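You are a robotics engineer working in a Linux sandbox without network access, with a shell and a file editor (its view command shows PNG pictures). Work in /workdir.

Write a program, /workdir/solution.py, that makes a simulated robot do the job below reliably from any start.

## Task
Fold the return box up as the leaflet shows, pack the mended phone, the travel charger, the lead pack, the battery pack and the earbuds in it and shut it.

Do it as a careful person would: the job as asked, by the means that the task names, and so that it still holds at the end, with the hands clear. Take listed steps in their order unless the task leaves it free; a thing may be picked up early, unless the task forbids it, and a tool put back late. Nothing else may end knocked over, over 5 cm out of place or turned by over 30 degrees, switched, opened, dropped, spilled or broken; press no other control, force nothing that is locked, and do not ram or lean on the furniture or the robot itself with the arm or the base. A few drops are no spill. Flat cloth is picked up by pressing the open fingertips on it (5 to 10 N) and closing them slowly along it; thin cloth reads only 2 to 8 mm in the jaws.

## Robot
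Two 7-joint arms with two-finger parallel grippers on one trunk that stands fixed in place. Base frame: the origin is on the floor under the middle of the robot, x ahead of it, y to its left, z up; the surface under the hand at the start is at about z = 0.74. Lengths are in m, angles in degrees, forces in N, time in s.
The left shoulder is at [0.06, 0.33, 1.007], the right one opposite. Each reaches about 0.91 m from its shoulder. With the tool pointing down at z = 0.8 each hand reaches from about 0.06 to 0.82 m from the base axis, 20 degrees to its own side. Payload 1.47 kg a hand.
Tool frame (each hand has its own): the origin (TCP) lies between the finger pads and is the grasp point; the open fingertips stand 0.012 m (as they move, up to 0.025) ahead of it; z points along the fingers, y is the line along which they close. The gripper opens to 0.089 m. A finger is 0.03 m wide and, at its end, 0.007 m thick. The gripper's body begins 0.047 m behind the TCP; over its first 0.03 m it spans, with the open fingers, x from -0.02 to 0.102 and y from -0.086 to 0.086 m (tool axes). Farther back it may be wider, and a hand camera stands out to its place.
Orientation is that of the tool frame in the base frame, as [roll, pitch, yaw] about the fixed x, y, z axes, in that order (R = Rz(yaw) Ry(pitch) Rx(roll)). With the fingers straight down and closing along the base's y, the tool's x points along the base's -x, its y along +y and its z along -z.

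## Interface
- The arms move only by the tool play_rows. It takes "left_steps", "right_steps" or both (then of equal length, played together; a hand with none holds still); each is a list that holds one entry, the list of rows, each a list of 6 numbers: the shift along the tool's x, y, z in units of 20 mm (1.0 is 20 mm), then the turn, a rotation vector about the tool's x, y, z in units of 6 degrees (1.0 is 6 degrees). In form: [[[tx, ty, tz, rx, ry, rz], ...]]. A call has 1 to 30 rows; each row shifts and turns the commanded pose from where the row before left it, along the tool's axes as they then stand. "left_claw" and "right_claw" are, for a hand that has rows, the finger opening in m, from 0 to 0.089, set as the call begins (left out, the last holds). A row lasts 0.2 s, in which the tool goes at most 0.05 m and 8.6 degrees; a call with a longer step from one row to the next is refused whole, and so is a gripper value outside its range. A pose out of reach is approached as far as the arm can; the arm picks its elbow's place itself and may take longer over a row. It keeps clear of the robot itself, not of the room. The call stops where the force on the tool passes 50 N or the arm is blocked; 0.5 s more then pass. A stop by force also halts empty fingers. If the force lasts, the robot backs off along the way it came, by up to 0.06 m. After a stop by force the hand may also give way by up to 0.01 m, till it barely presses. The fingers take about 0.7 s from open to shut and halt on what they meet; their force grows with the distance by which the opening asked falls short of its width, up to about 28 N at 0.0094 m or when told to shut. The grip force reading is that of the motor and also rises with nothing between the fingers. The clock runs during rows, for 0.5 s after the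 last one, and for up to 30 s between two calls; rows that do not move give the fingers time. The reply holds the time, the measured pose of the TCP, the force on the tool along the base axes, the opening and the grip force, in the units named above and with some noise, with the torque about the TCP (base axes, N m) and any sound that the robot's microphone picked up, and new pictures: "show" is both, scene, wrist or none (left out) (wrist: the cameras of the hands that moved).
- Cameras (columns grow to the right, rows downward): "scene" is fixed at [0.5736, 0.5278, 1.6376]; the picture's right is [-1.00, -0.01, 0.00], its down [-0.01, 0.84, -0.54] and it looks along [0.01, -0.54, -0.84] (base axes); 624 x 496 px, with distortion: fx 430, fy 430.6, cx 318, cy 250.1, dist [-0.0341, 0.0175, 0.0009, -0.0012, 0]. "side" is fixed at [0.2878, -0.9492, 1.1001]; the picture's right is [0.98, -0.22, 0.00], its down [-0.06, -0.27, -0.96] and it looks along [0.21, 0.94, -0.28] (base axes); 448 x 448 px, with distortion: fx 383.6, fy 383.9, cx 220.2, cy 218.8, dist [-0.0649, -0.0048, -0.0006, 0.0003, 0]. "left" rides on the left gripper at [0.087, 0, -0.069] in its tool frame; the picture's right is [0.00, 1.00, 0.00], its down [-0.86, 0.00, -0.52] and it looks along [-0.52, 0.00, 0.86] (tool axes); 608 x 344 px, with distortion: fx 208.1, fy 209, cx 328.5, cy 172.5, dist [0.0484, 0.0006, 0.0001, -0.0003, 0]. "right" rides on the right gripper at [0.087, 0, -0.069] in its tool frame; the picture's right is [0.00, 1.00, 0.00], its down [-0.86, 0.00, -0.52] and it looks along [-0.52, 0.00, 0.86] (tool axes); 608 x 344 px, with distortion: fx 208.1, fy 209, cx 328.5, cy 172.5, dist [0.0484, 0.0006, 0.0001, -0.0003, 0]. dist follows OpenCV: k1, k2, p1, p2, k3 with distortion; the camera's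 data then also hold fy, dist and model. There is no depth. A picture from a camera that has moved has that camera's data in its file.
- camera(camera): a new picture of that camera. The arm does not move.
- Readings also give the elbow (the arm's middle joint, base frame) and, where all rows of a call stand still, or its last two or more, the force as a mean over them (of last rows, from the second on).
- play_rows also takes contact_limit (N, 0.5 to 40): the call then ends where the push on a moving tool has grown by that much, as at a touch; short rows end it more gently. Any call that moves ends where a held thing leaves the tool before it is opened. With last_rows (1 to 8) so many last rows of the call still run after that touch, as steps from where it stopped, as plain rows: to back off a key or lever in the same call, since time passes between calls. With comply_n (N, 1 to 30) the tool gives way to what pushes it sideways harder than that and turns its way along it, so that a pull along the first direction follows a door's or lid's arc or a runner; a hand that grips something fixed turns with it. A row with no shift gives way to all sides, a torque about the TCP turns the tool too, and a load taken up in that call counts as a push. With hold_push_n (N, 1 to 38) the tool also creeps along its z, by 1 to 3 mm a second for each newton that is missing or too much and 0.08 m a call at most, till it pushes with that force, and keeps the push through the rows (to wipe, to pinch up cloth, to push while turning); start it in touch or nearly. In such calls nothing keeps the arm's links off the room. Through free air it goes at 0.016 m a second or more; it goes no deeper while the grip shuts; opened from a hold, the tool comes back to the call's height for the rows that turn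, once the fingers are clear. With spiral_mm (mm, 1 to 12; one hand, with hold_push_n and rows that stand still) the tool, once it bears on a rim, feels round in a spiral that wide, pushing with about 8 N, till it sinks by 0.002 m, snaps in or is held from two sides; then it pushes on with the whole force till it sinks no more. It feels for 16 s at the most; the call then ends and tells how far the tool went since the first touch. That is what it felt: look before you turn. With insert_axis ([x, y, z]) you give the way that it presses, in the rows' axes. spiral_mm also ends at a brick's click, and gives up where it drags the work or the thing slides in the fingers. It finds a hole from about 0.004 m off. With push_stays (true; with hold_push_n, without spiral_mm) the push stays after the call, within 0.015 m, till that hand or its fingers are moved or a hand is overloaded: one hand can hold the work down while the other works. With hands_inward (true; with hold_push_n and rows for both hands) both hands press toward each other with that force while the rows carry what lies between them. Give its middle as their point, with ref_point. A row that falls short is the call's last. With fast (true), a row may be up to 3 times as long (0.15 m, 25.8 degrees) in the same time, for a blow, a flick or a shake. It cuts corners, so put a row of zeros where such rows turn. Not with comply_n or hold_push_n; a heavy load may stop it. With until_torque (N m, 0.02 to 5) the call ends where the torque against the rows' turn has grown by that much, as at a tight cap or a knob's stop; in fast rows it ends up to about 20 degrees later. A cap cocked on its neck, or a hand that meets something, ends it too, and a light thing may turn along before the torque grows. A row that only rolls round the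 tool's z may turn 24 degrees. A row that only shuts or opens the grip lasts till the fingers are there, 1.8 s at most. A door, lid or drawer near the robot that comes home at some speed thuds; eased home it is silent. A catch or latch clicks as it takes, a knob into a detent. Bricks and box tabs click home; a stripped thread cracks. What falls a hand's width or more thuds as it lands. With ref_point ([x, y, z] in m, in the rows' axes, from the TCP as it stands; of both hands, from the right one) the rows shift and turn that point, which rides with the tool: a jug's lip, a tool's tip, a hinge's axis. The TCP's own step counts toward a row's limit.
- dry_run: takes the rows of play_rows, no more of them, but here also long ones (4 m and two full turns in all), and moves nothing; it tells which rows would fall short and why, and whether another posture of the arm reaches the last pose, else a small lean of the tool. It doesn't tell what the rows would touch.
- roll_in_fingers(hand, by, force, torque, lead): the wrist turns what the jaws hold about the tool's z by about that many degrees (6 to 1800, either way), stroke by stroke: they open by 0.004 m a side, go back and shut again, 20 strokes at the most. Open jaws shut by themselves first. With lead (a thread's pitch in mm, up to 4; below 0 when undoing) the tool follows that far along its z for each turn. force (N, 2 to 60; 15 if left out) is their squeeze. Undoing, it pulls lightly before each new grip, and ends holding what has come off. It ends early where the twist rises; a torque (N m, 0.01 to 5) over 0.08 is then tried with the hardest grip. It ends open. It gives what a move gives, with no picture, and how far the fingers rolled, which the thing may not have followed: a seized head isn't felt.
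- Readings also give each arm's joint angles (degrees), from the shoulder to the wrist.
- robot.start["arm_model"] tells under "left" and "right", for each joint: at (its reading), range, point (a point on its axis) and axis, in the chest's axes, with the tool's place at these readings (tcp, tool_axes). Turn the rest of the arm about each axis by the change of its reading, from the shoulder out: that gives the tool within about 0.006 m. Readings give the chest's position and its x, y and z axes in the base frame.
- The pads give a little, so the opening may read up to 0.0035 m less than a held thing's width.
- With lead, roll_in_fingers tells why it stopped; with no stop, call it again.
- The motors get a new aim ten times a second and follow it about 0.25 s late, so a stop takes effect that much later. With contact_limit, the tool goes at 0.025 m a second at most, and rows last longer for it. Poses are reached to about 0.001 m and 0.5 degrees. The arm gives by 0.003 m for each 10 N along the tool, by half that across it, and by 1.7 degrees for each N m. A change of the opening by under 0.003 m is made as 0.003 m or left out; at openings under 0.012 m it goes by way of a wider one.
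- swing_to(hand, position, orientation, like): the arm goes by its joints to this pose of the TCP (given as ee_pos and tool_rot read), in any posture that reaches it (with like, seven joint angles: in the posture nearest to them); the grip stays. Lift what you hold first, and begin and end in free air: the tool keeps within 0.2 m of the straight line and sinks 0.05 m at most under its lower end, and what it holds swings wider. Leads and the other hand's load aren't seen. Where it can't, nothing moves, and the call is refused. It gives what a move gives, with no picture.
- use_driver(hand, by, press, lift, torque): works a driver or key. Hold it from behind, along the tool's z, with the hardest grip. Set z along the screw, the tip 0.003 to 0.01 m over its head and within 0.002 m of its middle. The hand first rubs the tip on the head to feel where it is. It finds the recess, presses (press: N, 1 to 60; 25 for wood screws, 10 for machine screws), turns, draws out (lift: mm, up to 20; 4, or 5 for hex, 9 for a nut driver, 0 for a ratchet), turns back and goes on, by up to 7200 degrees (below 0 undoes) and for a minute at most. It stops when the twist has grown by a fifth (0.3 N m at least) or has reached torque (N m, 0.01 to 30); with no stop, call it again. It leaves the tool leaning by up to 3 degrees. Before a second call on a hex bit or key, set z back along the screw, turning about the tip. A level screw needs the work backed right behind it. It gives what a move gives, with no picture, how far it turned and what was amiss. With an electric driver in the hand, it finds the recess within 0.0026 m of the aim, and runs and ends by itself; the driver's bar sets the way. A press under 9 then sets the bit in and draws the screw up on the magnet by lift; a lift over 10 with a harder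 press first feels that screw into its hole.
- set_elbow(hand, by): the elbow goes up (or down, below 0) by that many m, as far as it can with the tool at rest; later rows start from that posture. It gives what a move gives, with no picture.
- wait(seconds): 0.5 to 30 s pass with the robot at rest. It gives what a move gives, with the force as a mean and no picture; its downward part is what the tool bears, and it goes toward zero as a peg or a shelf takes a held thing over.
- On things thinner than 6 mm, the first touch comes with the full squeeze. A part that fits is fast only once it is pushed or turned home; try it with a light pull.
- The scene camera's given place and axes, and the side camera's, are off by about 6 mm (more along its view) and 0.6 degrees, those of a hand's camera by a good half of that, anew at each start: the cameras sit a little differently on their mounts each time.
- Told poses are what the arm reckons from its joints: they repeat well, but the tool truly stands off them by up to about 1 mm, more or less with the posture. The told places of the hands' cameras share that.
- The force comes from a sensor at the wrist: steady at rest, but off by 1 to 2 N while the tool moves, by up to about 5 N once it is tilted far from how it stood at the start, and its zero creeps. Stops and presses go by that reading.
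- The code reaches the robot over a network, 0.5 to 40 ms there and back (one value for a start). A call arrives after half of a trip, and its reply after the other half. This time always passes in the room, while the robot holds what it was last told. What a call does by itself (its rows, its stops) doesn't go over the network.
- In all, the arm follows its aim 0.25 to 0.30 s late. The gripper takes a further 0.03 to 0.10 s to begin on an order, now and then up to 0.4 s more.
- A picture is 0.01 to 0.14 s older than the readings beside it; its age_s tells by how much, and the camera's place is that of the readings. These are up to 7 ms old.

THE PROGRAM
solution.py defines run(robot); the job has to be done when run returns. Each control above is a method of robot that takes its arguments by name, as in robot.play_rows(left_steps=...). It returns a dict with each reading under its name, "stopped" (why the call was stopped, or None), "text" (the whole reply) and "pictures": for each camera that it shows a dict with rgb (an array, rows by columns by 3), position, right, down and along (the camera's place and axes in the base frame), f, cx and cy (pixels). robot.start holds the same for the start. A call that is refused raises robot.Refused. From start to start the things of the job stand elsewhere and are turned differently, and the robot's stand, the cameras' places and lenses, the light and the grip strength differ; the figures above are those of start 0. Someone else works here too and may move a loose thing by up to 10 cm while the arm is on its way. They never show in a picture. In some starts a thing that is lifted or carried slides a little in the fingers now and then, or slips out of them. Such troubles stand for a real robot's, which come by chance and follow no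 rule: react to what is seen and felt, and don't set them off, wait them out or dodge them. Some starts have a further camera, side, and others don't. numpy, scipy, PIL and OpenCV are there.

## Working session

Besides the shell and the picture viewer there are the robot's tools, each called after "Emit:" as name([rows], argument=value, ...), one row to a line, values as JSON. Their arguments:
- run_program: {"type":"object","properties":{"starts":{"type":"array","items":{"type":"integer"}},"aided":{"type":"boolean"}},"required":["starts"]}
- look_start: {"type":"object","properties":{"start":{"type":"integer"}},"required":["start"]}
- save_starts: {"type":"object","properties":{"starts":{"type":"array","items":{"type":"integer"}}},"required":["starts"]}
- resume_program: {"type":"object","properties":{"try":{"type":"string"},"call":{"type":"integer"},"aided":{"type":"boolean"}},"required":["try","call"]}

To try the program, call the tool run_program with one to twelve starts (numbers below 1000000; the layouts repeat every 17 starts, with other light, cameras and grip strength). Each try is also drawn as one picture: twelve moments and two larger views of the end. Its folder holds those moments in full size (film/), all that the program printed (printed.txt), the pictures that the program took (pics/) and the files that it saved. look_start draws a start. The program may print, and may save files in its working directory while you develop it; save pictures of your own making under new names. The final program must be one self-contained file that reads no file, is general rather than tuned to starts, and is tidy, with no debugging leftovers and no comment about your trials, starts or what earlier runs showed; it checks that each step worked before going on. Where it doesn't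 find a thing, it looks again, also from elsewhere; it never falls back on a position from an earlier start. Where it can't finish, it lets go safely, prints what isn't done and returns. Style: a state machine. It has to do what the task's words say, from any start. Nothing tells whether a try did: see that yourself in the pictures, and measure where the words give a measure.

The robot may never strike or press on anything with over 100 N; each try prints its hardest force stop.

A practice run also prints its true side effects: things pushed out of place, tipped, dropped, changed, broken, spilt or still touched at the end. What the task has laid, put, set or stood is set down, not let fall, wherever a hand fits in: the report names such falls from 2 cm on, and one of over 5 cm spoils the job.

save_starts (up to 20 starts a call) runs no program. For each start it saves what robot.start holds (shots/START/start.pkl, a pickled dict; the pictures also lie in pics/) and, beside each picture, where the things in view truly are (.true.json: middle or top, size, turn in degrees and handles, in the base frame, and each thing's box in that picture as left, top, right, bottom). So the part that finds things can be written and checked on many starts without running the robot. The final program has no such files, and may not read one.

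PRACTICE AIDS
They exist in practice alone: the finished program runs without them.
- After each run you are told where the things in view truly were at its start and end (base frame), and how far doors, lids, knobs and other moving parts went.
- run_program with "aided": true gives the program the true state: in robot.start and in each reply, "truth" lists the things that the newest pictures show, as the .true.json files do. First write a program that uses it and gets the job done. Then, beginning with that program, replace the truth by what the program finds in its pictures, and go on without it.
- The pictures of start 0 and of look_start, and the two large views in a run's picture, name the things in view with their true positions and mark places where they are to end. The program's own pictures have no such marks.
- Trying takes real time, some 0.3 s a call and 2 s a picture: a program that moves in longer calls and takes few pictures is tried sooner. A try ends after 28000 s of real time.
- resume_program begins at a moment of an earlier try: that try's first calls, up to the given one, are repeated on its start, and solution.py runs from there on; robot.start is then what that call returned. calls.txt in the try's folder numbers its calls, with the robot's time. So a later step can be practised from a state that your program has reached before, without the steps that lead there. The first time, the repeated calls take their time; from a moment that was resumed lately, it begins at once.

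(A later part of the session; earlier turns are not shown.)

```bash
cd /workdir && cat src/c_vision.py src/d_things.py
```

```text
# ---------------------------------------------------------------- pictures

WOOD_TINT = (0.26, -0.42)


def tint_of(rgb):
    """Colour without brightness: log(red / green) and log(blue / green)."""
    logs = np.log(rgb)
    return logs[..., ::2] - logs[..., 1:2]


def wood_colour(rgb):
    pixels = rgb[::4, ::4].reshape(-1, 3)
    pixels = pixels[(pixels[:, 1] > 45) & (pixels[:, 0] < 250)]
    tints, centre = tint_of(pixels), np.array(WOOD_TINT)
    for window in (0.2, 0.12, 0.08, 0.08):
        near = length(tints - centre, axis=1) < window
        if near.sum() < 50:
            return np.exp([WOOD_TINT[0], 0, WOOD_TINT[1]]) * np.median(rgb[..., 1]) * 0.7
        centre = np.median(tints[near], 0)
    return np.exp([centre[0], 0, centre[1]]) * np.median(pixels[near, 1])


def sample(image, pixels):
    pixels = pixels.astype(np.float32)
    return cv2.remap(image, pixels[..., 0], pixels[..., 1], cv2.INTER_LINEAR, borderMode=cv2.BORDER_REPLICATE)


def fill(mask, points, value=1):
    hull = cv2.convexHull(np.round(np.clip(points, -3000, 3000) * 16).astype(np.int32))
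    cv2.fillConvexPoly(mask, hull, value, cv2.LINE_8, 4)
    return mask


def disc(radius):
    return cv2.getStructuringElement(cv2.MORPH_ELLIPSE, (2 * radius + 1,) * 2)


class View:
    """A hand camera's picture, in colours relative to the bench's wood.

    `mount` is the correction of the camera's told place (shift, turn), shared by all its pictures.
    """

    def __init__(self, picture, tool, opening, mount):
        rgb = np.asarray(picture['rgb'], np.float32)[..., :3] + 1
        self.colour = cv2.GaussianBlur((rgb / wood_colour(rgb)).astype(np.float32), (0, 0), 0.6)
        self.white = self.colour[..., 2] - self.colour[..., 0]
        self.card = np.clip(self.white / self.colour[..., 0] * 4 - 2, -1, 1)
        self.red, self.blue = np.moveaxis(tint_of(self.colour), -1, 0)
        axes = np.transpose([picture['right'], picture['down'], picture['along']])
        self.told = frame(np.multiply(picture['position'], 1000) - BENCH_HEIGHT * UP,
                          Rotation.from_matrix(axes).as_matrix())
        self.focal = np.array([picture['f'], picture.get('fy', picture['f'])])
        self.centre = np.array([picture['cx'], picture['cy']])
        self.distortion = picture.get('dist', (0, 0, 0, 0, 0))
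        self.tool, self.mount = tool, mount
        self.fingers = np.zeros(rgb.shape[:2], np.uint8)
        for block in finger_blocks(opening):
            fill(self.fingers, self.project(carry(tool, block)))
        self.clear = 1 - cv2.dilate(self.fingers, disc(7))
        self.clear[:3] = self.clear[-12:] = self.clear[:, :3] = self.clear[:, -3:] = 0

    @property
    def camera(self):
        return self.told @ frame(self.mount[:3], rotation(self.mount[3:]))

    def project(self, points):
        local = carry(inverse(self.camera), points)
        x, y = np.moveaxis(np.clip(local[..., :2] / np.maximum(local[..., 2:], 1), -3, 3), -1, 0)
        k1, k2, p1, p2, k3 = self.distortion
        r2 = x * x + y * y
        radial = 1 + r2 * (k1 + r2 * (k2 + r2 * k3))
        return self.centre + self.focal * np.stack([
            x * radial + 2 * p1 * x * y + p2 * (r2 + 2 * x * x),
            y * radial + 2 * p2 * x * y + p1 * (r2 + 2 * y * y)], -1)

    def on_level(self, pixel, height):
        """The points at that height which show at pixels."""
        ray = cv2.undistortPoints(np.reshape((pixel - self.centre) / self.focal, (-1, 1, 2)),
                                  np.eye(3), np.array(self.distortion, float)).reshape(np.shape(pixel))
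        ray, eye = np.insert(ray, 2, 1, -1) @ self.camera[:3, :3].T, self.camera[:3, 3]
        return eye + ray * (height - eye[2]) / np.minimum(ray[..., 2:], -1e-3)

    def sees(self, points):
        return sample(self.clear, self.project(points)[None])[0] > 0

    def from_above(self, image):
        """The image laid out on the bench's grid, and where it tells anything."""
        pixels = self.project(GRID)
        return sample(image, pixels), sample(self.clear, pixels) > 0


CELL = 4.0
GRID_ORIGIN = np.array([100.0, -680.0, 0.0])
GRID = GRID_ORIGIN + CELL * np.moveaxis(np.mgrid[:230, :340, :1][..., 0], 0, -1)


def cells_of(points):
    """(column, row) on the bench's grid."""
    return ((points - GRID_ORIGIN) / CELL)[..., 1::-1]


# ---------------------------------------------------------------- seeing the box

def panel_outlines(box, folds):
    frames = panel_frames(folds)
    return [carry(box @ frames[name], np.insert(part.outline, 2, CARD / 2, 1)) for name, part in PANELS.items()]


def find_box(views, folds):
    """The box's rough pose, by laying its shape over the bench's white patches."""
    total, count = 0, 0
    for view in views:
        white, seen = view.from_above(view.card)
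        total, count = total + white * seen, count + seen
    white = (total / np.maximum(count, 1)).astype(np.float32)
    half, best = 80, (0, None)
    padded = np.pad(white, half)
    for yaw in range(-60, 61, 3):
        shape = np.zeros((2 * half + 1,) * 2, np.uint8)
        for outline in panel_outlines(planar(0, 0, yaw), folds):
            fill(shape, outline[:, 1::-1] / CELL + half)
        shape = cv2.morphologyEx(shape, cv2.MORPH_CLOSE, disc(1))
        ring = cv2.dilate(shape, disc(5)) - shape
        template = (shape / shape.sum() - ring / ring.sum()).astype(np.float32) / 2
        _, score, _, (column, row) = cv2.minMaxLoc(cv2.matchTemplate(padded, template, cv2.TM_CCORR))
        if score > best[0]:
            best = score, planar(*GRID[row, column, :2], yaw)
    return best[1] if best[0] > 0.4 else None


def outline_samples(name):
    """Points along a panel's outline, their outward normals, and which of them lie on creases."""
    part = PANELS[name]
    points, normals = [], []
    for start, end in zip(part.outline, np.roll(part.outline, -1, 0)):
        span = length(end - start)
        normal = unit((end - start) @ [[0, 1], [-1, 0]])
        normal *= np.sign(normal @ (start - part.outline.mean(0)))
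        for along in np.linspace(4, span - 4, int(span / 6)):
            points.append(np.r_[start + (end - start) * along / span, CARD / 2])
            normals.append(np.r_[normal, 0])
    points, normals = np.array(points), np.array(normals)
    joined = [other for key, other in PANELS.items() if key == part.parent or other.parent == name]
    return points, normals, np.any([within(other.outline, points + normals / 2) for other in joined], 0)


SAMPLES = {name: outline_samples(name) for name in PANELS}
PANEL_NAMES = list(PANELS)


def first_hit(frames, eye, targets):
    """The index of the first panel on the ray from the eye through each target, or -1."""
    nearest, which = np.full(len(targets), np.inf), np.full(len(targets), -1)
    for index, (name, part) in enumerate(PANELS.items()):
        back = inverse(frames[name])
        start = carry(back, eye)
        rays = carry(back, targets) - start
        share = (CARD / 2 - start[2]) / np.where(abs(rays[:, 2]) < 1e-6, 1e-6, rays[:, 2])
        hit = (share > 0) & (share < nearest) & within(part.outline, start + rays * share[:, None])
        nearest[hit], which[hit] = share[hit], index
    return which


def visible_outline(view, box, folds, names):
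    """Where the named panels should show white against something else.

    Returns each point's panel, its flat coordinates, its pixel and the outward normal in the picture.
    """
    frames, eye = panel_frames(folds), carry(inverse(box), view.camera[:3, 3])
    parts = []
    for name in names:
        points, normals, creased = SAMPLES[name]
        rays = unit(carry(inverse(frames[name]), eye) - points)
        across = unit(np.cross(np.cross(UP, normals), rays))
        across *= np.sign(np.sum(across * normals, 1, keepdims=True))
        flat = points + CARD / 2 * np.where(creased[:, None], across, np.sign(rays[:, 2:]) * UP)
        cut_shows = ~creased & (np.sum(rays * normals, 1) > 0.6)
        turn = frames[name][:3, :3].T
        parts.append((np.full(len(flat), PANEL_NAMES.index(name)), flat, carry(frames[name], flat),
                      across @ turn, np.cross(UP, normals) @ turn, cut_shows, abs(rays[:, 2]) > 0.2))
    index, flat, point, across, along, cut_shows, steep = map(np.concatenate, zip(*parts))
    inside, *outside = np.split(first_hit(frames, eye, np.concatenate([point + k * across for k in (-2.5, 2, 5)])), 3)
    pixel, ahead, beside = view.project(carry(box, [point, point + along, point + across]))
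    normal = unit((ahead - pixel) @ [[0, 1], [-1, 0]])
    normal *= np.sign(np.sum(normal * (beside - pixel), 1, keepdims=True))
    keep = steep & (inside == index) & ((np.max(outside, 0) < 0) | (cut_shows & (point[:, 2] > 10)))
    keep &= sample(view.clear, pixel[None])[0] > 0
    return index[keep], flat[keep], pixel[keep], normal[keep]


def snap(image, pixel, normal, reach):
    """How far along each normal the image falls most steeply, and whether it clearly does."""
    if not len(pixel):
        return np.zeros(0), np.zeros(0, bool)
    steps = np.arange(-reach - 1.5, reach + 1.6, 0.5)
    line = pixel[:, None] + steps[:, None] * normal[:, None]
    tangent = (normal @ [[0, 1], [-1, 0]])[:, None]
    profile = sum(sample(image, line + side * tangent) for side in (-1.2, 0, 1.2)) / 3
    drop = profile[:, :-4] - profile[:, 4:]
    rows, peak = np.arange(len(drop)), 1 + np.argmax(drop[:, 1:-1], 1)
    before, top, after = (drop[rows, peak + k] for k in (-1, 0, 1))
    fine = np.clip((after - before) / np.maximum(4 * top - 2 * before - 2 * after, 1e-6), -0.5, 0.5)
    return steps[peak + 2] + fine / 2, (top > 0.13) & (top >= before) & (top >= after)


def fit_box(views, box, folds, reaches, names=PANELS, mounts=()):
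    """Fits the box's pose, and the given camera mounts, to the named panels' outlines."""
    frames = np.array([panel_frames(folds)[name] for name in PANELS])
    for reach in reaches:
        marks = []
        for view in views:
            index, flat, pixel, normal = visible_outline(view, box, folds, names)
            offset, found = snap(view.white, pixel, normal, reach)
            points = carry(frames[index], flat[:, None])[:, 0]
            marks.append((points[found], (pixel + offset[:, None] * normal)[found], normal[found]))
        start = np.concatenate([place_of(box), *mounts])

        def adopt(values):
            for mount, new in zip(mounts, values[3:].reshape(-1, 6)):
                mount[:] = new
            return planar(*values[:3])

        def misfit(change):
            pose = adopt(start + change)
            errors = [np.sum((view.project(carry(pose, points)) - target) * normal, 1)
                      for view, (points, target, normal) in zip(views, marks)]
            return np.concatenate([change / 10, *(mount / (8, 8, 8, 0.8, 0.8, 0.8) for mount in mounts), *errors])

        box = adopt(start + least_squares(misfit, 0 * start, loss='cauchy', f_scale=reach / 4,
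                                          x_scale='jac', max_nfev=12, ftol=1e-4).x)
    return box


def agreement(views, box, folds, names=PANELS):
    """The share of the named panels' outlines that shows where it should."""
    found = np.concatenate([snap(view.white, *visible_outline(view, box, folds, names)[2:],
                                 round(500 / view.camera[2, 3] + 0.5))[1] for view in views])
    return found.sum() / max(len(found), 30)


def refit_box(views, box, folds, names=PANELS):
    """The box's pose if it lies within a finger's width of the given one, else None."""
    fits = [fit_box(views, box, folds, reaches, names) for reaches in ((4, 2), (12, 5, 2))]
    score, best = max(((agreement(views, fit, folds, names), fit) for fit in fits), key=lambda pair: pair[0])
    return best if score > 0.55 else None


def cover(views, box, folds):
    """How much more card than bench the pictures show inside the box's shape."""
    outlines, total = panel_outlines(box, folds), 0
    splits = np.cumsum([len(outline) for outline in outlines])[:-1]
    for view in views:
        shape = np.zeros_like(view.clear)
        for pixels in np.split(view.project(np.concatenate(outlines)), splits):
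            fill(shape, pixels)
        total += np.sum(view.card, where=shape & view.clear > 0)
    return total


def scan_places(views, box, folds, pitches):
    """The box's rough pose after it has been pushed about."""
    for pitch in pitches:
        steps = np.arange(-2, 3) * pitch
        box = max((box @ planar(*values) for values in corners(steps, steps, steps[1:-1] / 2)),
                  key=lambda pose: cover(views, pose, folds))
    return box


def scan_folds(views, box, folds, expected):
    """The angles of some creases that explain the pictures best; one that is about as expected counts as such."""
    def merit(angles):
        return cover(views, box, {**folds, **angles}) - 0.6 * sum(abs(angles[name] - expected[name]) for name in angles)

    results = []
    for angles in (expected, {name: folds.get(name, 0) for name in expected}):
        for spread, pitch in ((60, 12), (12, 3)):
            for name in expected:
                angles = max(({**angles, name: angle} for angle in angles[name] + np.arange(-spread, spread + 1, pitch)
                              if -45 * name.endswith('ear') - 3 < angle < max(expected[name], 87) + 10), key=merit)
        results.append(angles)
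    return {name: expected[name] if abs(angle - expected[name]) < 6.5 else angle
            for name, angle in max(results, key=merit).items()}


def measure_box(views, box, folds, expected):
    """The box's pose and its creases' angles after work on the expected ones, or None."""
    shapes = folds, {**folds, **expected}
    for pitches in ((8, 4, 2), (40, 20, 8, 4)):
        results = []
        for start in (box, *(scan_places(views, box, shape, pitches) for shape in shapes)):
            fit = refit_box(views, start, {**folds, **scan_folds(views, start, folds, expected)})
            if fit is not None:
                results.append((fit, {**folds, **scan_folds(views, fit, folds, expected)}))
        if results:
            return max(results, key=lambda result: cover(views, *result))
    return None


# ---------------------------------------------------------------- seeing the things

Sighting = namedtuple('Sighting', 'pose support share')


def contrast(view, name):
    """An image in which a thing is brighter than both the wood and the card."""
    if name == 'earbuds':
        return 1.1 * view.red + 0.7 * view.blue
    return view.colour @ np.float32({'mended phone': (-0.8, 0, 0.2), 'travel charger': (-0.8, 0, 0),
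                                     'lead pack': (2, -2, 0), 'battery pack': (-1, 0.3, 0)}[name])


def stain(view, name):
    """The pixels that have a thing's colour."""
    red, blue, bright = view.red, view.blue, view.colour[..., 1]
    return {
        'mended phone': (blue - red > 0.8) & (blue > 0.45) & (bright < 1.3),
        'travel charger': (bright < 0.7) & (blue > 0.17) & (blue - red < 0.85) & (red > -0.5),
        'earbuds': (red > -0.03) & (blue > 0.25),
        'lead pack': (red > 0.1) & (blue < 0.15),
        'battery pack': (red < -0.5) & (blue < 0.45),
    }[name].astype(np.uint8) * view.clear


def silhouette(view, name, pose):
    """Points on a thing's outline in the picture: in its own frame, as pixels, and their normals."""
    hull = HULLS[name]
    pixels = view.project(carry(pose, hull))
    order = cv2.convexHull(pixels.astype(np.float32), returnPoints=False).ravel()
    order = np.r_[order, order[0]]
    run = np.r_[0, np.cumsum(length(np.diff(pixels[order], axis=0), axis=1))]
    stations = np.linspace(0, run[-1], 64, endpoint=False)
    points, ahead = (np.stack([np.interp(stations + lead, run, axis) for axis in hull[order].T], 1)
                     for lead in (0, 0.1))
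    pixel, ahead = view.project(carry(pose, [points, ahead]))
    normal = unit((ahead - pixel) @ [[0, 1], [-1, 0]])
    return points, pixel, normal * np.sign(np.sum(normal * (pixel - pixel.mean(0)), 1, keepdims=True))


def fit_thing(view, name, place):
    """Fits the outline of a thing that lies flat to the picture's edges."""
    start = place = np.array(place, float)
    _, pixel, normal = silhouette(view, name, planar(*start))
    light = np.median(sample(view.colour[..., 0], (pixel + 6 * normal)[None]))
    image = contrast(view, name) * (1.3 if name == 'earbuds' else 1.2 / np.clip(light, 0.3, 1))
    for reach in (5, 3, 2, None):
        points, pixel, normal = silhouette(view, name, planar(*place))
        offset, found = snap(image, pixel, normal, reach or 2)
        shown = sample(view.clear, pixel[None])[0] > 0
        found &= shown
        if reach is None:
            return Sighting(planar(*place), found.sum() / max(shown.sum(), 1), shown.mean())
        target = (pixel + offset[:, None] * normal)[found]

        def misfit(change):
            pixels = view.project(carry(planar(*start + change), points[found]))
            return np.r_[np.sum((pixels - target) * normal[found], 1), change / 100]

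        place = start + least_squares(misfit, place - start, loss='cauchy', f_scale=reach / 3,
                                      x_scale='jac', max_nfev=10, ftol=1e-3).x


def best_match(view, name, spot):
    """The place and yaw near a spot at which a thing's outline parts the picture most sharply."""
    image = contrast(view, name)
    height = THINGS[name].size[2] / 2
    middle = view.project(spot + height * UP)
    scale = view.focal[0] / length(spot - view.camera[:3, 3])
    shifts = corners(*[np.linspace(-1, 1, 21) * scale * max(THINGS[name].size) * 0.3] * 2)
    best = -np.inf, None
    for yaw in range(0, 180, 10):
        _, pixel, normal = silhouette(view, name, shifted(planar(0, 0, yaw), spot))
        pixel, normal = pixel[::2] + shifts[:, None], normal[::2] * max(1.5, 2.5 * scale)
        drop = np.clip(sample(image, pixel - normal) - sample(image, pixel + normal), -0.3, 0.3)
        scores = np.where(sample(view.clear, pixel) > 0, drop, 0.08).mean(1)
        if scores.max() > best[0]:
            best = scores.max(), (*view.on_level(middle + shifts[scores.argmax()], height)[:2], yaw)
    return best[1]


def coloured_spots(view, name):
    """The points on the bench at which a picture shows a patch of a thing's colour and size."""
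    size = THINGS[name].size
    _, _, boxes, middles = cv2.connectedComponentsWithStats(
        cv2.morphologyEx(cv2.medianBlur(stain(view, name), 3), cv2.MORPH_CLOSE, disc(3)))
    for (_, _, wide, high, area), middle in zip(boxes[1:], middles[1:]):
        spot = view.on_level(middle, size[2] * 0.7)
        scale = view.focal[0] / ((spot - view.camera[:3, 3]) @ view.camera[:3, 2])
        if area > 0.08 * size[0] * size[1] * scale ** 2 and max(wide, high) < 2 * length(size) * scale:
            yield spot


def sightings(view, name, may_lie_at, hints):
    """Whatever in a picture has the colour and shape of a thing that lies flat on the bench."""
    coloured = stain(view, name)
    plain = (abs(view.red + 0.1) < 0.27) & (view.blue < 0.55) & (view.colour[..., 1] > 0.25) & (coloured == 0)
    for spot in (*coloured_spots(view, name), *(spot for spot in hints if view.sees(spot[None])[0])):
        if not may_lie_at(spot):
            continue
        sighting = fit_thing(view, name, best_match(view, name, spot * (1, 1, 0)))
        if sighting.support < 0.6 or sighting.share < 0.55:
            continue
        inside = fill(np.zeros_like(coloured), view.project(carry(sighting.pose, HULLS[name])))
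        ring = (cv2.dilate(inside, disc(6)) - cv2.dilate(inside, disc(3))) & view.clear
        rim = (cv2.dilate(inside, disc(3)) - cv2.erode(inside, disc(1))) & view.clear
        is_screen = name == 'travel charger' and stain(view, 'mended phone')[rim > 0].mean() > 0.15
        if coloured[inside & view.clear > 0].mean() > 0.1 and plain[ring > 0].mean() > 0.6 and not is_screen:
            yield sighting


def find_thing(views, name, may_lie_at, known):
    """A thing's pose: the nearest sighting among those that agree best, or None.

    `known` tells where things last lay. The phone's dark screen is easily taken for the charger.
    """
    hints = [known[name][:3, 3]] if name in known else []
    found = [(sighting, length(sighting.pose[:3, 3] - view.camera[:3, 3]))
             for view in views for sighting in sightings(view, name, may_lie_at, hints)]
    if name == 'travel charger' and 'mended phone' in known:
        phone = thing_block('mended phone', known['mended phone'])
        found = [entry for entry in found if gap(entry[0].pose[:3, 3], *phone) > 8]

    def merit(entry):
        votes = sum((other.support - 0.6) * other.share for other, _ in found
                    if mismatch(other.pose, entry[0].pose)[0] < 20)
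        return votes + entry[0].support * entry[0].share - entry[1] / 1000

    return max(found, key=merit)[0].pose if found else None


def edge_marks(kind):
    """Points along a thing's edges, about its middle, and the normals of the two faces that meet at each."""
    half, marks = np.divide(kind.size, 2) - kind.rounding[1], []
    for along, first, second in (np.roll(np.eye(3), shift, 0) for shift in range(3)):
        count = round(half @ along / 6)
        for a, b, share in corners((-1, 1), (-1, 1), (np.arange(count) + 0.5) / count * 1.8 - 0.9):
            marks.append(((share * along + a * first + b * second) * half, a * first, b * second))
    return np.swapaxes(marks, 0, 1)


def likeness(view, name, others):
    """An image that falls by about one across a thing's outline, and is NaN where it tells nothing."""
    clear = view.clear.copy()
    if name == 'travel charger':
        image = -2 * np.log(view.colour.max(-1))
        for other, pose in others.items():
            fill(clear, view.project(carry(pose, HULLS[other] * 1.1)), 0)
    else:
        image = np.zeros(clear.shape)
        patches = cv2.morphologyEx(cv2.medianBlur(stain(view, name), 3), cv2.MORPH_CLOSE, disc(4))
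        for contour in cv2.findContours(patches, cv2.RETR_EXTERNAL, cv2.CHAIN_APPROX_SIMPLE)[0]:
            fill(image, contour)
    return np.where(clear, cv2.GaussianBlur(image, (0, 0), 0.8), np.nan).astype(np.float32)


def outline_scores(view, image, name, poses, blur):
    """How well a thing's outline follows an image, for each of many poses of its middle.

    The charger is as dark as a shadow, or glints, so any step on any of its edges counts if it is sharp.
    """
    points, first, second = edge_marks(THINGS[name])
    rays = carry(inverse(poses), view.camera[None, :3, 3]) - points
    a, b = np.sum(rays * first, -1, keepdims=True), np.sum(rays * second, -1, keepdims=True)
    normals, on_rim = unit(np.sign(b) * (b * first - a * second)), a * b < 0
    points = points + normals * on_rim * THINGS[name].rounding[1]

    def step_over(reach):
        return np.subtract(*(sample(image, view.project(carry(poses, points + normals * out))) for out in (-reach, reach)))

    steps, counted = step_over(blur), on_rim
    if name == 'travel charger':
        sharp = np.clip(3 * abs(steps) - np.sign(steps) * step_over(3 * blur), 0, np.minimum(2 * abs(steps), 1))
        steps, counted = sharp / (1 + (on_rim[..., 0] & (steps < 0))), np.maximum(a, b) > 0
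    return np.mean(np.nan_to_num(steps, nan=0.25), 1, where=counted[..., 0])


def settled(middle, size):
    """A thing's pose, from that of its middle. It lies on a face unless that rises enough to rest on something."""
    axes, slopes = middle[:3, :3], middle[2, :3]
    upright = np.argmax(abs(slopes))
    if np.delete(size * abs(slopes), upright).sum() < 13:
        axes = Rotation.align_vectors([UP], [axes[:, upright] * np.sign(slopes[upright])])[0].as_matrix() @ axes
    return frame(middle[:3, 3], axes @ rotation((180 * (axes[2, 2] < -0.01), 0, 0))) @ frame(-size / 2 * UP)


def guesses_at(spots):
    """Middles and turns of a thing at the spots. Every other one lies on a face, and is yet to be lifted onto the bench."""
    count = len(spots)
    aslant = np.arange(count)[:, None] % 2
    turns = (Rotation.from_rotvec(CHANCE.normal(size=(count, 3)) * CHANCE.uniform(0, 0.5, (count, 1)) * aslant)
             * Rotation.from_rotvec(CHANCE.uniform(0, np.pi, (count, 1)) * UP)
             * Rotation.from_rotvec(np.resize(np.diag((1, 1, 0)) * np.pi / 2, (count, 3))))
    return (spots + CHANCE.uniform(-4, 4, (count, 3))) * np.where(aslant, 1, 1 - UP), turns


def find_stray(views, name, spots, others):
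    """The pose of a thing that lies in any way at one of the spots, or None. Guesses are bred until they fit."""
    size = np.array(THINGS[name].size)
    images = [likeness(view, name, others) for view in views]
    votes = sum(sample(cv2.GaussianBlur(np.nan_to_num(image), (0, 0), 8), view.project(spots[None]))[0]
                for view, image in zip(views, images))
    count, coarse, fine = (300, 2.7, 1.2) if name == 'travel charger' else (25, 6, 1.8)
    middles, turns = guesses_at(spots[CHANCE.choice(np.argsort(-votes)[:count], 15000)])
    for blur, kept in zip(np.geomspace(coarse, fine, 14), np.geomspace(400, 8, 14).astype(int)):
        poses = np.tile(np.eye(4), (len(middles), 1, 1))
        poses[:, :3, :3], poses[:, :3, 3] = turns.as_matrix(), middles
        lowest = carry(poses, HULLS[name] - size / 2 * UP)[..., 2].min(1)
        poses[:, 2, 3] += excess(1, lowest)
        scores = np.mean([outline_scores(*pair, name, poses, blur) for pair in zip(views, images)], 0)
        scores -= excess(lowest, CARD) / 400
        parents = np.resize(np.argsort(-scores)[:kept], 500 + 6 * kept)
        noise = CHANCE.normal(size=(len(parents), 6)) * CHANCE.uniform(0, kept ** 0.25 + 0.5, (len(parents), 1))
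        noise[:kept] = 0
        middles = poses[parents, :3, 3] + 0.7 * noise[:, :3]
        turns = Rotation.from_rotvec(noise[:, 3:] * 2 / size.max()) * turns[parents]
    return settled(poses[parents[0]], size) if scores.max() > 0.42 else None
```

```bash
cd /workdir && cat src/e_bench.py src/f_steps.py src/g_plans.py
```

```text
# ---------------------------------------------------------------- the bench

class Bench:
    """The bench's front edge and back wall, and the room that its furnishings leave."""

    LEAFLET_SLANT = 0.45
    LEAFLET_DEPTH = 245.0
    LOW_HEIGHT = 82.0
    STAND_FRONT = 175.0

    def __init__(self, views):
        total, count = 0, 0
        for view in views:
            wood = (abs(view.red) < 0.07) & (abs(view.blue) < 0.12) & (view.colour[..., 1] > 0.3)
            wood = cv2.morphologyEx(cv2.medianBlur(wood.astype(np.uint8), 3), cv2.MORPH_OPEN, disc(3))
            wood, seen = view.from_above(wood.astype(np.float32))
            total, count = total + wood * seen, count + seen
        share = total / np.maximum(count, 1)
        rise = np.convolve(np.sum(share > 0.7, 1), (1, 1, 1, -1, -1, -1), 'same')
        front = np.argmax(rise[:100])
        self.edge, self.wall = GRID[[front, front + 110 + np.argmin(rise[front + 110:])], 0, 0]
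        self.bare = (share > 0.15) | (GRID[..., 0] < self.edge + 12)
        self.distance = np.full(share.shape, np.inf)

    def map_furnishings(self, box, things):
        """Takes all that is neither bare wood, nor the blank, nor one of the things, for furnishings."""
        loose = np.zeros(self.bare.shape, np.uint8)
        for outline in panel_outlines(box, {}) + [carry(pose, HULLS[name] * 1.3) for name, pose in things.items()]:
            fill(loose, cells_of(outline))
        free = cv2.morphologyEx(cv2.dilate(loose, disc(3)) | self.bare, cv2.MORPH_CLOSE, disc(2))
        self.distance = CELL * np.subtract(*(cv2.distanceTransform(mask, cv2.DIST_L2, 5) for mask in (free, 1 - free)))

    def room(self, points):
        """How far points are from the furnishings: leaflets that lean on the wall, and low things before them."""
        foot = points - points[..., 2:] * (self.LEAFLET_SLANT, 0, 0)
        cells = cells_of(foot).round().astype(int)
        row, column = (np.clip(cells[..., 1 - axis], 0, size - 1) for axis, size in enumerate(self.distance.shape))
        overhead = np.minimum(points[..., 2] - self.LOW_HEIGHT, self.wall - self.LEAFLET_DEPTH - foot[..., 0])
        return np.minimum(np.maximum(self.distance[row, column], overhead), self.wall - points[..., 0])

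    def is_free(self, spots):
        return (spots[..., 0] > self.edge + 10) & (abs(spots[..., 1]) < 600) & (self.room(spots * (1, 1, 0)) > -15)

    def cropped(self, view):
        """The view, with whatever is white among the furnishings no longer taken for card."""
        rows, columns = np.indices(view.clear.shape)
        view.card[self.room(view.on_level(np.stack([columns, rows], -1), 0)) < 8] = 0
        return view


# ---------------------------------------------------------------- tool poses in the box frame

class Crease:
    """The tool poses that put a fingertip's edge against the panel beyond a crease."""

    def __init__(self, point, outward, span, heading):
        self.point, self.span = np.r_[point, 0.0], span
        self.outward, self.axes = np.array([cos(outward), sin(outward), 0]), attitude(heading)

    def at(self, out, height, opening=0.0):
        edge = -(self.outward @ self.axes)[:2] * (FINGER_HALF_WIDTH, FINGER_THICKNESS + opening / 2)
        return fingertip(self.point + out * self.outward + height * UP, self.axes, opening, edge)

    def arc(self, angle, radius):
        return self.at(radius * cos(angle), radius * sin(angle) + np.interp(angle, (60, 180), (0, CARD)))

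    def under(self, angle):
        """The pose in which the finger's back bears on the edge of the panel at that angle."""
        return self.at(self.span * cos(angle) - np.interp(angle, (45, 90), (5, 0)),
                       max(1.5, self.span * sin(angle) - np.interp(angle, (30, 82), (16, 10))))

    def beside(self, height):
        return self.at(self.span + 6, height)


# One hand works the crease while the other holds the blank down at `hold`, with a `drift` that
# readies it for the worker's push. Card springs back, so a panel is bent well past its place.
Fold = namedtuple('Fold', 'hand crease hold force drift preload peak')
FOLDS = {
    'front wall': Fold('left', Crease((-61.5, 62.5), 180, 101.5, 90),
                       fingertip((20, -50, 0), attitude(0, 0, -14)), 30, (-2, 0, 0), 8, None),
    'flap': Fold('left', Crease((221.4, 10), 0, 38.5, 90),
                 fingertip((125, 0, 0), attitude(-90, -25)), 30, (2, 0, 0), 14, 113),
    **{f'{hand} {part}': Fold(hand, Crease((u, v * sign), 90 * sign, span, -90 * sign),
                              fingertip((hold_u, -hold_v * sign, 0), attitude(0, 0, -12 * sign)),
                              28, (0, 2 * sign, 0), 12, peak)
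       for hand, sign in SIGN.items()
       for part, u, v, span, hold_u, hold_v, peak in (('side', -15, 111.5, 47.2, 20, 62, 157),
                                                      ('wing', 179, 107.8, 38, 175, 58, 160))},
}
FRONT_PANELS = ('front wall', 'wall top', 'inner wall', 'left tab', 'right tab')
TRAY_PANELS = [name for name in PANELS if name not in ('back wall', 'lid', 'flap', 'left wing', 'right wing')]
EARS = {'back': 1, 'front': -1}
EAR_PEAKS = {'back': 135, 'front': 152}
LID_HINGE = np.array([61.5, 0, 48.6])
LID_DEPTH = 112.7
FLAP_DEPTH = 39.0
TUCK_OPENING = 70.0
FLOOR_HOLD = fingertip((20, -20, 0), attitude(-90, -10, -15))
WALL_PRESS = fingertip((-57, -45, 57), attitude(0, 0, -10))
SIDE_GRIP = frame((0, 111.5, 42), attitude(0))
WING_GRIP = frame((168, 106, 31), attitude(0))
LOOKOUT = {hand: fingertip((50, 120 * sign, 190), attitude(0, -20)) for hand, sign in SIGN.items()}
CLOSE_UPS = [{hand: fingertip((10, 115 * sign, height), attitude(heading * sign)) for hand, sign in SIGN.items()}
             for height, heading in ((90, 0), (110, 85))]
FAR_LOOKOUT = {hand: fingertip((510, 170 * sign, 210), attitude(0, -36)) for hand, sign in SIGN.items()}
ASIDE = {hand: fingertip((400, 430 * sign, 220), attitude(0)) for hand, sign in SIGN.items()}
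ROUND_VIEWS = (-90, -90, -28), (10, -60, 0), (10, 60, 0), (-90, 90, -28)
REST = {hand: fingertip((400, 300 * sign, 220), attitude(0)) for hand, sign in SIGN.items()}


def behind_ear(hand, ear, angle):
    """The pose in which the fingers lie against the outside of an upright side's ear at that angle.

    They lean away from it and touch it low down; higher up they would tip the side and wedge the ear.
    Halfway they rise, which lifts a front ear's corner over the slot in the floor.
    """
    sign, end = SIGN[hand], EARS[ear]
    axes = attitude(-sign * (90 if ear == 'front' else 135), 0, sign * np.interp(angle, (55, 125), (14, -12)))
    along = np.array([end * cos(angle), -sign * sin(angle), 0])
    outward = np.array([end * sin(angle), sign * cos(angle), 0])
    fingers = np.r_[corners((-15, 15), (-7, 7), (0,)), corners((-15, 15), (-11, 11), (-35,))] @ axes.T
    height = np.interp(angle, (45, 105, 135), (10, 18, 10)) if ear == 'front' else 10
    root = np.array([58 * end, 111.5 * sign, height])
    return fingertip(root + 36 * along + (CARD / 2 - np.min(fingers @ outward)) * outward, axes)


def astride(u, height, opening=0.0, lean=0.0):
    """The pose that puts one fingertip on the inner wall while the other is outside the front wall."""
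    return fingertip((u, 62.5, height), attitude(90, -lean), opening, (0, opening / 2))


def lid_pusher(u, height, lean=0):
    return fingertip((u, 20, height), attitude(0, 0, lean), edge=(-FINGER_HALF_WIDTH, 0))


def on_lid(angle, radius):
    """The pose that holds the lid at that angle from the upright, leaning aside for the other hand."""
    u, _, height = LID_HINGE + rotation((0, -angle, 0)) @ (CARD / 2, 0, radius)
    return lid_pusher(u, height, min(25, angle / 2))


def tucker(u, height, lean=0):
    return fingertip((u, 0, height), attitude(180, lean), TUCK_OPENING, (-FINGER_HALF_WIDTH, 0))


def lifted_wing(angle, rise=0.0):
    return hinged(PANELS['back wall'].hinge, (0, -1, 0), angle) @ shifted(WING_GRIP, rise * UP)


# ---------------------------------------------------------------- the steps of the job

State = enum.Enum('State', 'SURVEY LOOK CHOOSE INSPECT RETRIEVE PARK SLIDE SIDE FRONT_WALL FOLD RAISE_LID PACK SHUT FREE_FLAP RECOVER DONE')

# folds: the angle at which the step leaves each crease, and the least that counts as done.
# poses: the (hand, pose) pairs for which the step needs reach and room.
# settles: the angles to which the step brings creases that were folded before.
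Step = namedtuple('Step', 'name state folds poses settles', defaults=[{}])


def fold_poses(name):
    hand, crease, hold = FOLDS[name][:3]
    return [(hand, crease.beside(0)), (hand, crease.beside(80)), (OTHER[hand], hold)]


def side_step(hand):
    sweeps = [(hand, behind_ear(hand, ear, angle)) for ear in EARS for angle in (-50, -20, 10, 60)]
    return Step(f'{hand} side', State.SIDE,
                {f'{hand} side': (84, 66), **{f'{hand} {ear} ear': (83, 50) for ear in EARS}},
                fold_poses(f'{hand} side') + sweeps)


SHUT_POSES = [('left', lid_pusher(205, 160)), ('left', lid_pusher(205, 70)), ('left', lifted_wing(0)),
              ('right', tucker(-90, 40, -22)), ('right', tucker(-85, 78))]
STEPS = [
    side_step('left'), side_step('right'),
    Step('front wall', State.FRONT_WALL, {'front wall': (89.3, 78), 'wall top': (88, 0), 'inner wall': (91, 0)},
         fold_poses('front wall'), {'front wall': 89.3, 'wall top': 88, 'inner wall': 91,
                                    **{f'{hand} {part}': 89.5 for hand in HANDS for part in ('side', 'front ear')}}),
    *(Step(name, State.FOLD, {name: angles}, fold_poses(name))
      for name, angles in (('left wing', (95, 78)), ('right wing', (95, 78)), ('flap', (55, 35)))),
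    Step('raising the lid', State.RAISE_LID, {'back wall': (37, 30)}, SHUT_POSES, {'left wing': 90}),
    Step('packing', State.PACK, {'back wall': (37, 0)}, SHUT_POSES),
    Step('keeping the lid raised', State.RAISE_LID, {'back wall': (37, 30)}, SHUT_POSES),
    Step('shutting the lid', State.SHUT, {'back wall': (87.3, 80), 'lid': (92.7, 86), 'flap': (87, 0)}, SHUT_POSES),
]


# ---------------------------------------------------------------- where to work on the box

HAND_CORNERS = hand_outline(0, 200)
SHUT_HAND = hand_outline(0, 12)
BESIDE_LID = lattice(((80, 215), (-150, 150), (0, 0)), 12)


def hindrance(boxes, step, bench, spare=0.0):
    """For each pose of the box, by how much it lacks the reach, room and support that a step needs."""
    worst = 0
    for hand, pose in step.poses:
        tools = boxes @ pose
        points = carry(tools, HAND_CORNERS)
        cramped = excess(10 + spare, bench.room(points).min(1)) + excess(bench.STAND_FRONT + spare, tools[:, 0, 3])
        foremost = np.where(points[..., 2] < 0.5, points[..., 0], 0).max(1)
        on_edge = excess(17 + spare / 2, abs(foremost - bench.edge + 1))
        worst = np.maximum(worst, strain(tools, hand, spare) + cramped + on_edge)
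    front = carry(boxes, corners((-61.5,), (-111.5, 0, 111.5), (0,)))[..., 0] - bench.edge
    return worst + excess(np.add((-35, 4, -35), spare / 2), front).max(1)


def sweep_of(box, place, folds):
    """The points that the box, and the fingers which slide it, pass through on the way to a place."""
    points = np.r_[box_points(folds), carry(SIDE_GRIP, hand_outline(30, 30))]
    way = np.array([planar(*values) for values in np.linspace(place_of(box), place_of(place), 9)])
    return carry(way, points).reshape(-1, 3)


def work_zone(box, place, folds, step):
    """The points near the bench that have to be free of things for a step done at a place."""
    points = [carry(place @ pose, SHUT_HAND) for _, pose in step.poses]
    if place is not box:
        points.append(sweep_of(box, place, folds))
    if step.state is State.RAISE_LID:
        points.append(carry(place, BESIDE_LID))
    points = np.concatenate(points)
    return points[points[:, 2] < 40]


def in_the_way(zone, things):
    return [name for name, pose in things.items() if len(zone) and gap(zone, *thing_block(name, pose)).min() < 7]


def choose_place(box, folds, steps, bench, things, must_move):
    """Where the box should lie for the next step: as it lies if that will do, else where most steps can be done."""
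    if hindrance(box[None], steps[0], bench)[0] < 1 and not must_move:
        return box
    places = corners(bench.edge + np.arange(65, 260, 8), np.arange(-120, 201, 20), np.arange(-16, 41, 4))
    boxes = np.array([planar(*values) for values in places])
    distance = length((places - place_of(box)) * (1, 1, 2), axis=1)
    cost = 3 * hindrance(boxes, steps[0], bench, 8) + distance / 25 + must_move * excess(40, distance)
    best = np.argsort(cost)[:1200]
    boxes, cost, card = boxes[best], cost[best], carry(boxes[best], box_points(folds))
    cost += 3 * (excess(15, bench.room(card).min(1)) + excess(bench.STAND_FRONT + 20, card[..., 0].min(1)))
    for step in steps[1:]:
        cost += np.minimum(hindrance(boxes, step, bench, 5), 12) / 3
    best = np.argsort(cost)[:60]
    moved = [len(in_the_way(work_zone(box, place, folds, steps[0]), things)) for place in boxes[best]]
    place = boxes[best[np.argmin(cost[best] + 3 * np.array(moved))]]
    return box if length((place_of(place) - place_of(box)) * (1, 1, 3)) < 8 else place


# ---------------------------------------------------------------- how to carry a thing

# pose: the tool's, in the thing's frame. width: the thing's between the jaws. opening: theirs as they come down.
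Grip = namedtuple('Grip', 'cost pose width opening')
# goal: the thing's pose once it is set down.
Transfer = namedtuple('Transfer', 'cost hand grip goal')
HOVER_HEIGHT = 62.0
CARRY_HEIGHT = 56.0
TRAVEL_HEIGHT = 165.0


def flat_grips(name):
    """The ways to take a thing from above, upright or tilted about the line on which the jaws close."""
    width, depth, height = THINGS[name].size
    for heading, across, cost in ((90, width, 0), (-90, width, 0), (0, depth, 2), (180, depth, 2)):
        for tilt in (0, -14, 14, -28, 28) if across < 75 else ():
            axes = attitude(heading, tilt * cos(heading), tilt * sin(heading))
            level = (height - 11 if across > 60 else 5) + 12 * abs(sin(tilt))
            yield Grip(cost + abs(tilt) / 5, fingertip((0, 0, level), axes, across), across, across + 16)


def stray_grips(name, pose, whim):
    """The ways to take a thing however it lies: by any two faces that are steep enough.

    `whim` varies their costs, so that a grip that has failed is not chosen for ever.
    """
    size, hull = THINGS[name].size, carry(pose, HULLS[name])
    middle = hull.mean(0)
    for index, sign, lean in itertools.product(range(3), (1, -1), (0, -18, 18)):
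        closing, width = sign * pose[:3, index], size[index]
        if width > 75 or abs(closing[2]) > 0.72:
            continue
        down = rotation(closing * lean) @ unit(closing * closing[2] - UP)
        axes = np.transpose([np.cross(closing, down), closing, down])
        half_length, _, half_depth = ((hull - middle) @ axes).max(0)
        for aside, (spare, offset) in itertools.product((0, -0.4, 0.4), ((16, 0), (16, -5), (16, 5), (7, 0))):
            tool = fingertip(middle + axes @ (aside * half_length, offset, min(4, 18 - half_depth)), axes, width)
            lowest = carry(tool, hand_outline(width + spare, 200))[:, 2].min()
            cost = (abs(lean) / 6 + 10 * abs(closing[2]) + 8 * abs(aside) + (16 - spare + abs(offset)) / 2
                    + 6 * (index == 2) + 2 * excess(5, lowest) + CHANCE.uniform(0, whim))
            yield Grip(cost, inverse(pose) @ shifted(tool, excess(5, lowest) * UP), width, width + spare)


def awkwardness(hand, tool, opening, bench, blocks):
    """By how much a hand that comes down to a pose lacks reach and room."""
    tools = np.array([tool, drawn_back(tool), *(raised(drawn_back(tool), height) for height in (HOVER_HEIGHT, 120))])
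    points = carry(tools[:3], hand_outline(opening, 14)).reshape(-1, 3)
    gaps = np.array([min(gap(points, *block).min() for block in blocks), bench.room(points).min() - 3])
    between = carry(tool, lattice(((0, 0), (-opening / 2, opening / 2), (0, 0)), 2))
    return (strain(tools, hand).max() + stretch(tool, hand) / 200 + np.sum(excess(7, gaps) + 3 * excess(1, gaps))
            + 60 * any(gap(between, *block).min() < 0 for block in blocks)
            + excess(200, length((tool - ASIDE[OTHER[hand]])[:2, 3])) / 5)


def plan_transfer(grips, pose, goals, bench, blocks):
    """The easiest way to bring a thing to one of the goals, which come with a cost each."""
    picks = [(grip.cost + awkwardness(hand, pose @ grip.pose, grip.opening, bench, blocks), hand, grip)
             for grip in grips for hand in HANDS if strain(pose @ grip.pose, hand) < 150]
    best = Transfer(np.inf, None, None, None)
    for (cost, hand, grip), (extra, goal) in itertools.product(sorted(picks, key=lambda pick: pick[0]), goals):
        if cost + extra + strain(goal @ grip.pose, hand) < best.cost - 2:
            total = cost + extra + awkwardness(hand, goal @ grip.pose, grip.width + 5, bench, blocks)
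            best = min(best, Transfer(total, hand, grip, goal), key=lambda transfer: transfer.cost)
    if best.hand is None:
        raise Trouble('a thing lies out of reach')
    return best


def parking_goals(name, pose, box, zone, bench, others):
    """Free spots within either hand's reach, the better the nearer they are and the farther from the zone."""
    radius = length(THINGS[name].size[:2]) / 2
    spots = GRID[::5, ::5].reshape(-1, 3)
    spots = spots[(spots[:, 0] > bench.edge + radius + 15) & (bench.room(spots) > radius + 25)]
    distance = cKDTree(zone[:, :2]).query(spots[:, :2])[0] - radius
    cost = excess(100, distance) / 8 + excess(25, distance) + length(spots - pose[:3, 3], axis=1) / 80
    for block in others:
        cost += excess(radius + 30, gap(spots, *block))
    costs = [cost + np.interp(length((spots - SHOULDERS[hand])[:, :2], axis=1), (580, 680, 1500), (0, 6, 400))
             for hand in HANDS]
    return [(cost[index] + extra, planar(*spots[index, :2], yaw)) for cost in costs for index in np.argsort(cost)[:7]
            for extra, yaw in ((0, yaw_of(pose)), *((1, yaw_of(box) + turn) for turn in (0, 90, 180, 270)))]


def laid_over(name, pose):
    """How a thing that lies aslant stands on the bench after the hand has turned it flat as far as it can."""
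    axes = rotation(unit(np.cross(pose[2, :3], UP)) * excess(tilt_of(pose), 35))
    return frame(-heights_of(name, frame(axes=axes))[0] * UP, axes)


def level_way(start, stations, turn, turning_leg):
    """Tool poses from a start through some points; on one leg the tool turns about the upright."""
    way = [start]
    for leg, station in enumerate(stations):
        before, angle = way[-1], turn * (leg == turning_leg)
        count = 1 + int(max(length(station - before[:3, 3]) / 36, abs(angle) / 8))
        way += [frame(before[:3, 3] + share * (station - before[:3, 3]), planar(0, 0, share * angle)[:3, :3] @ before[:3, :3])
                for share in np.linspace(0, 1, count + 1)[1:]]
    return way


def plan_way(name, transfer, source, box, folds, bench):
    """The tool poses that take a lifted thing to above its goal: straight, round the raised lid, or else over it."""
    _, hand, (_, grip, width, _), goal = transfer
    start = shifted(source @ grip, max(CARRY_HEIGHT - heights_of(name, source)[0], 15) * UP)
    end = frame(np.r_[(goal @ grip)[:2, 3], start[2, 3]], (goal @ grip)[:3, :3])
    outline = np.r_[hand_outline(width, 25), carry(inverse(grip), lattice(zip(*thing_block(name, source)[1:]), 14))]
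    card = carry(box, box_points(folds, 10))
    lid = cKDTree(card[card[:, 2] > CARRY_HEIGHT - 4])
    (u, v, z), (end_u, end_v, _) = carry(inverse(box), [start[:3, 3], end[:3, 3]])
    detours = [[], [(u, v, z + 95), (end_u, end_v, z + 95)]]
    detours += [[(u + out, lane, z), (inlet, lane, z)] for lane in (v, -240, -205, -175, 175, 205, 240)
                for out in (0, -60, 60) for inlet in (end_u, -30)]
    courses = [np.r_[carry(box, np.reshape(detour, (-1, 3))), [end[:3, 3]]] for detour in detours]
    efforts = [length(np.diff(np.r_[[start[:3, 3]], course], axis=0) * (1, 1, 8), axis=1).sum() / 50 for course in courses]
    turn = (angles_of(end, hand) - angles_of(start, hand))[0]
    best = np.inf, None
    for effort, course in sorted(zip(efforts, courses), key=lambda pair: pair[0]):
        for leg in range(len(course)) if effort < best[0] - 1 else ():
            way = np.array(level_way(start, course, turn, leg))
            points = carry(way, outline)
            nearest = np.minimum(lid.query(points, distance_upper_bound=20)[0], bench.room(points) + 6).min(1)
            cost = effort + np.sum(excess(18, nearest) ** 2 / 10 + strain(way, hand) / 10)
            best = min(best, (cost, list(way)), key=lambda pair: pair[0])
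    return best[1]
```

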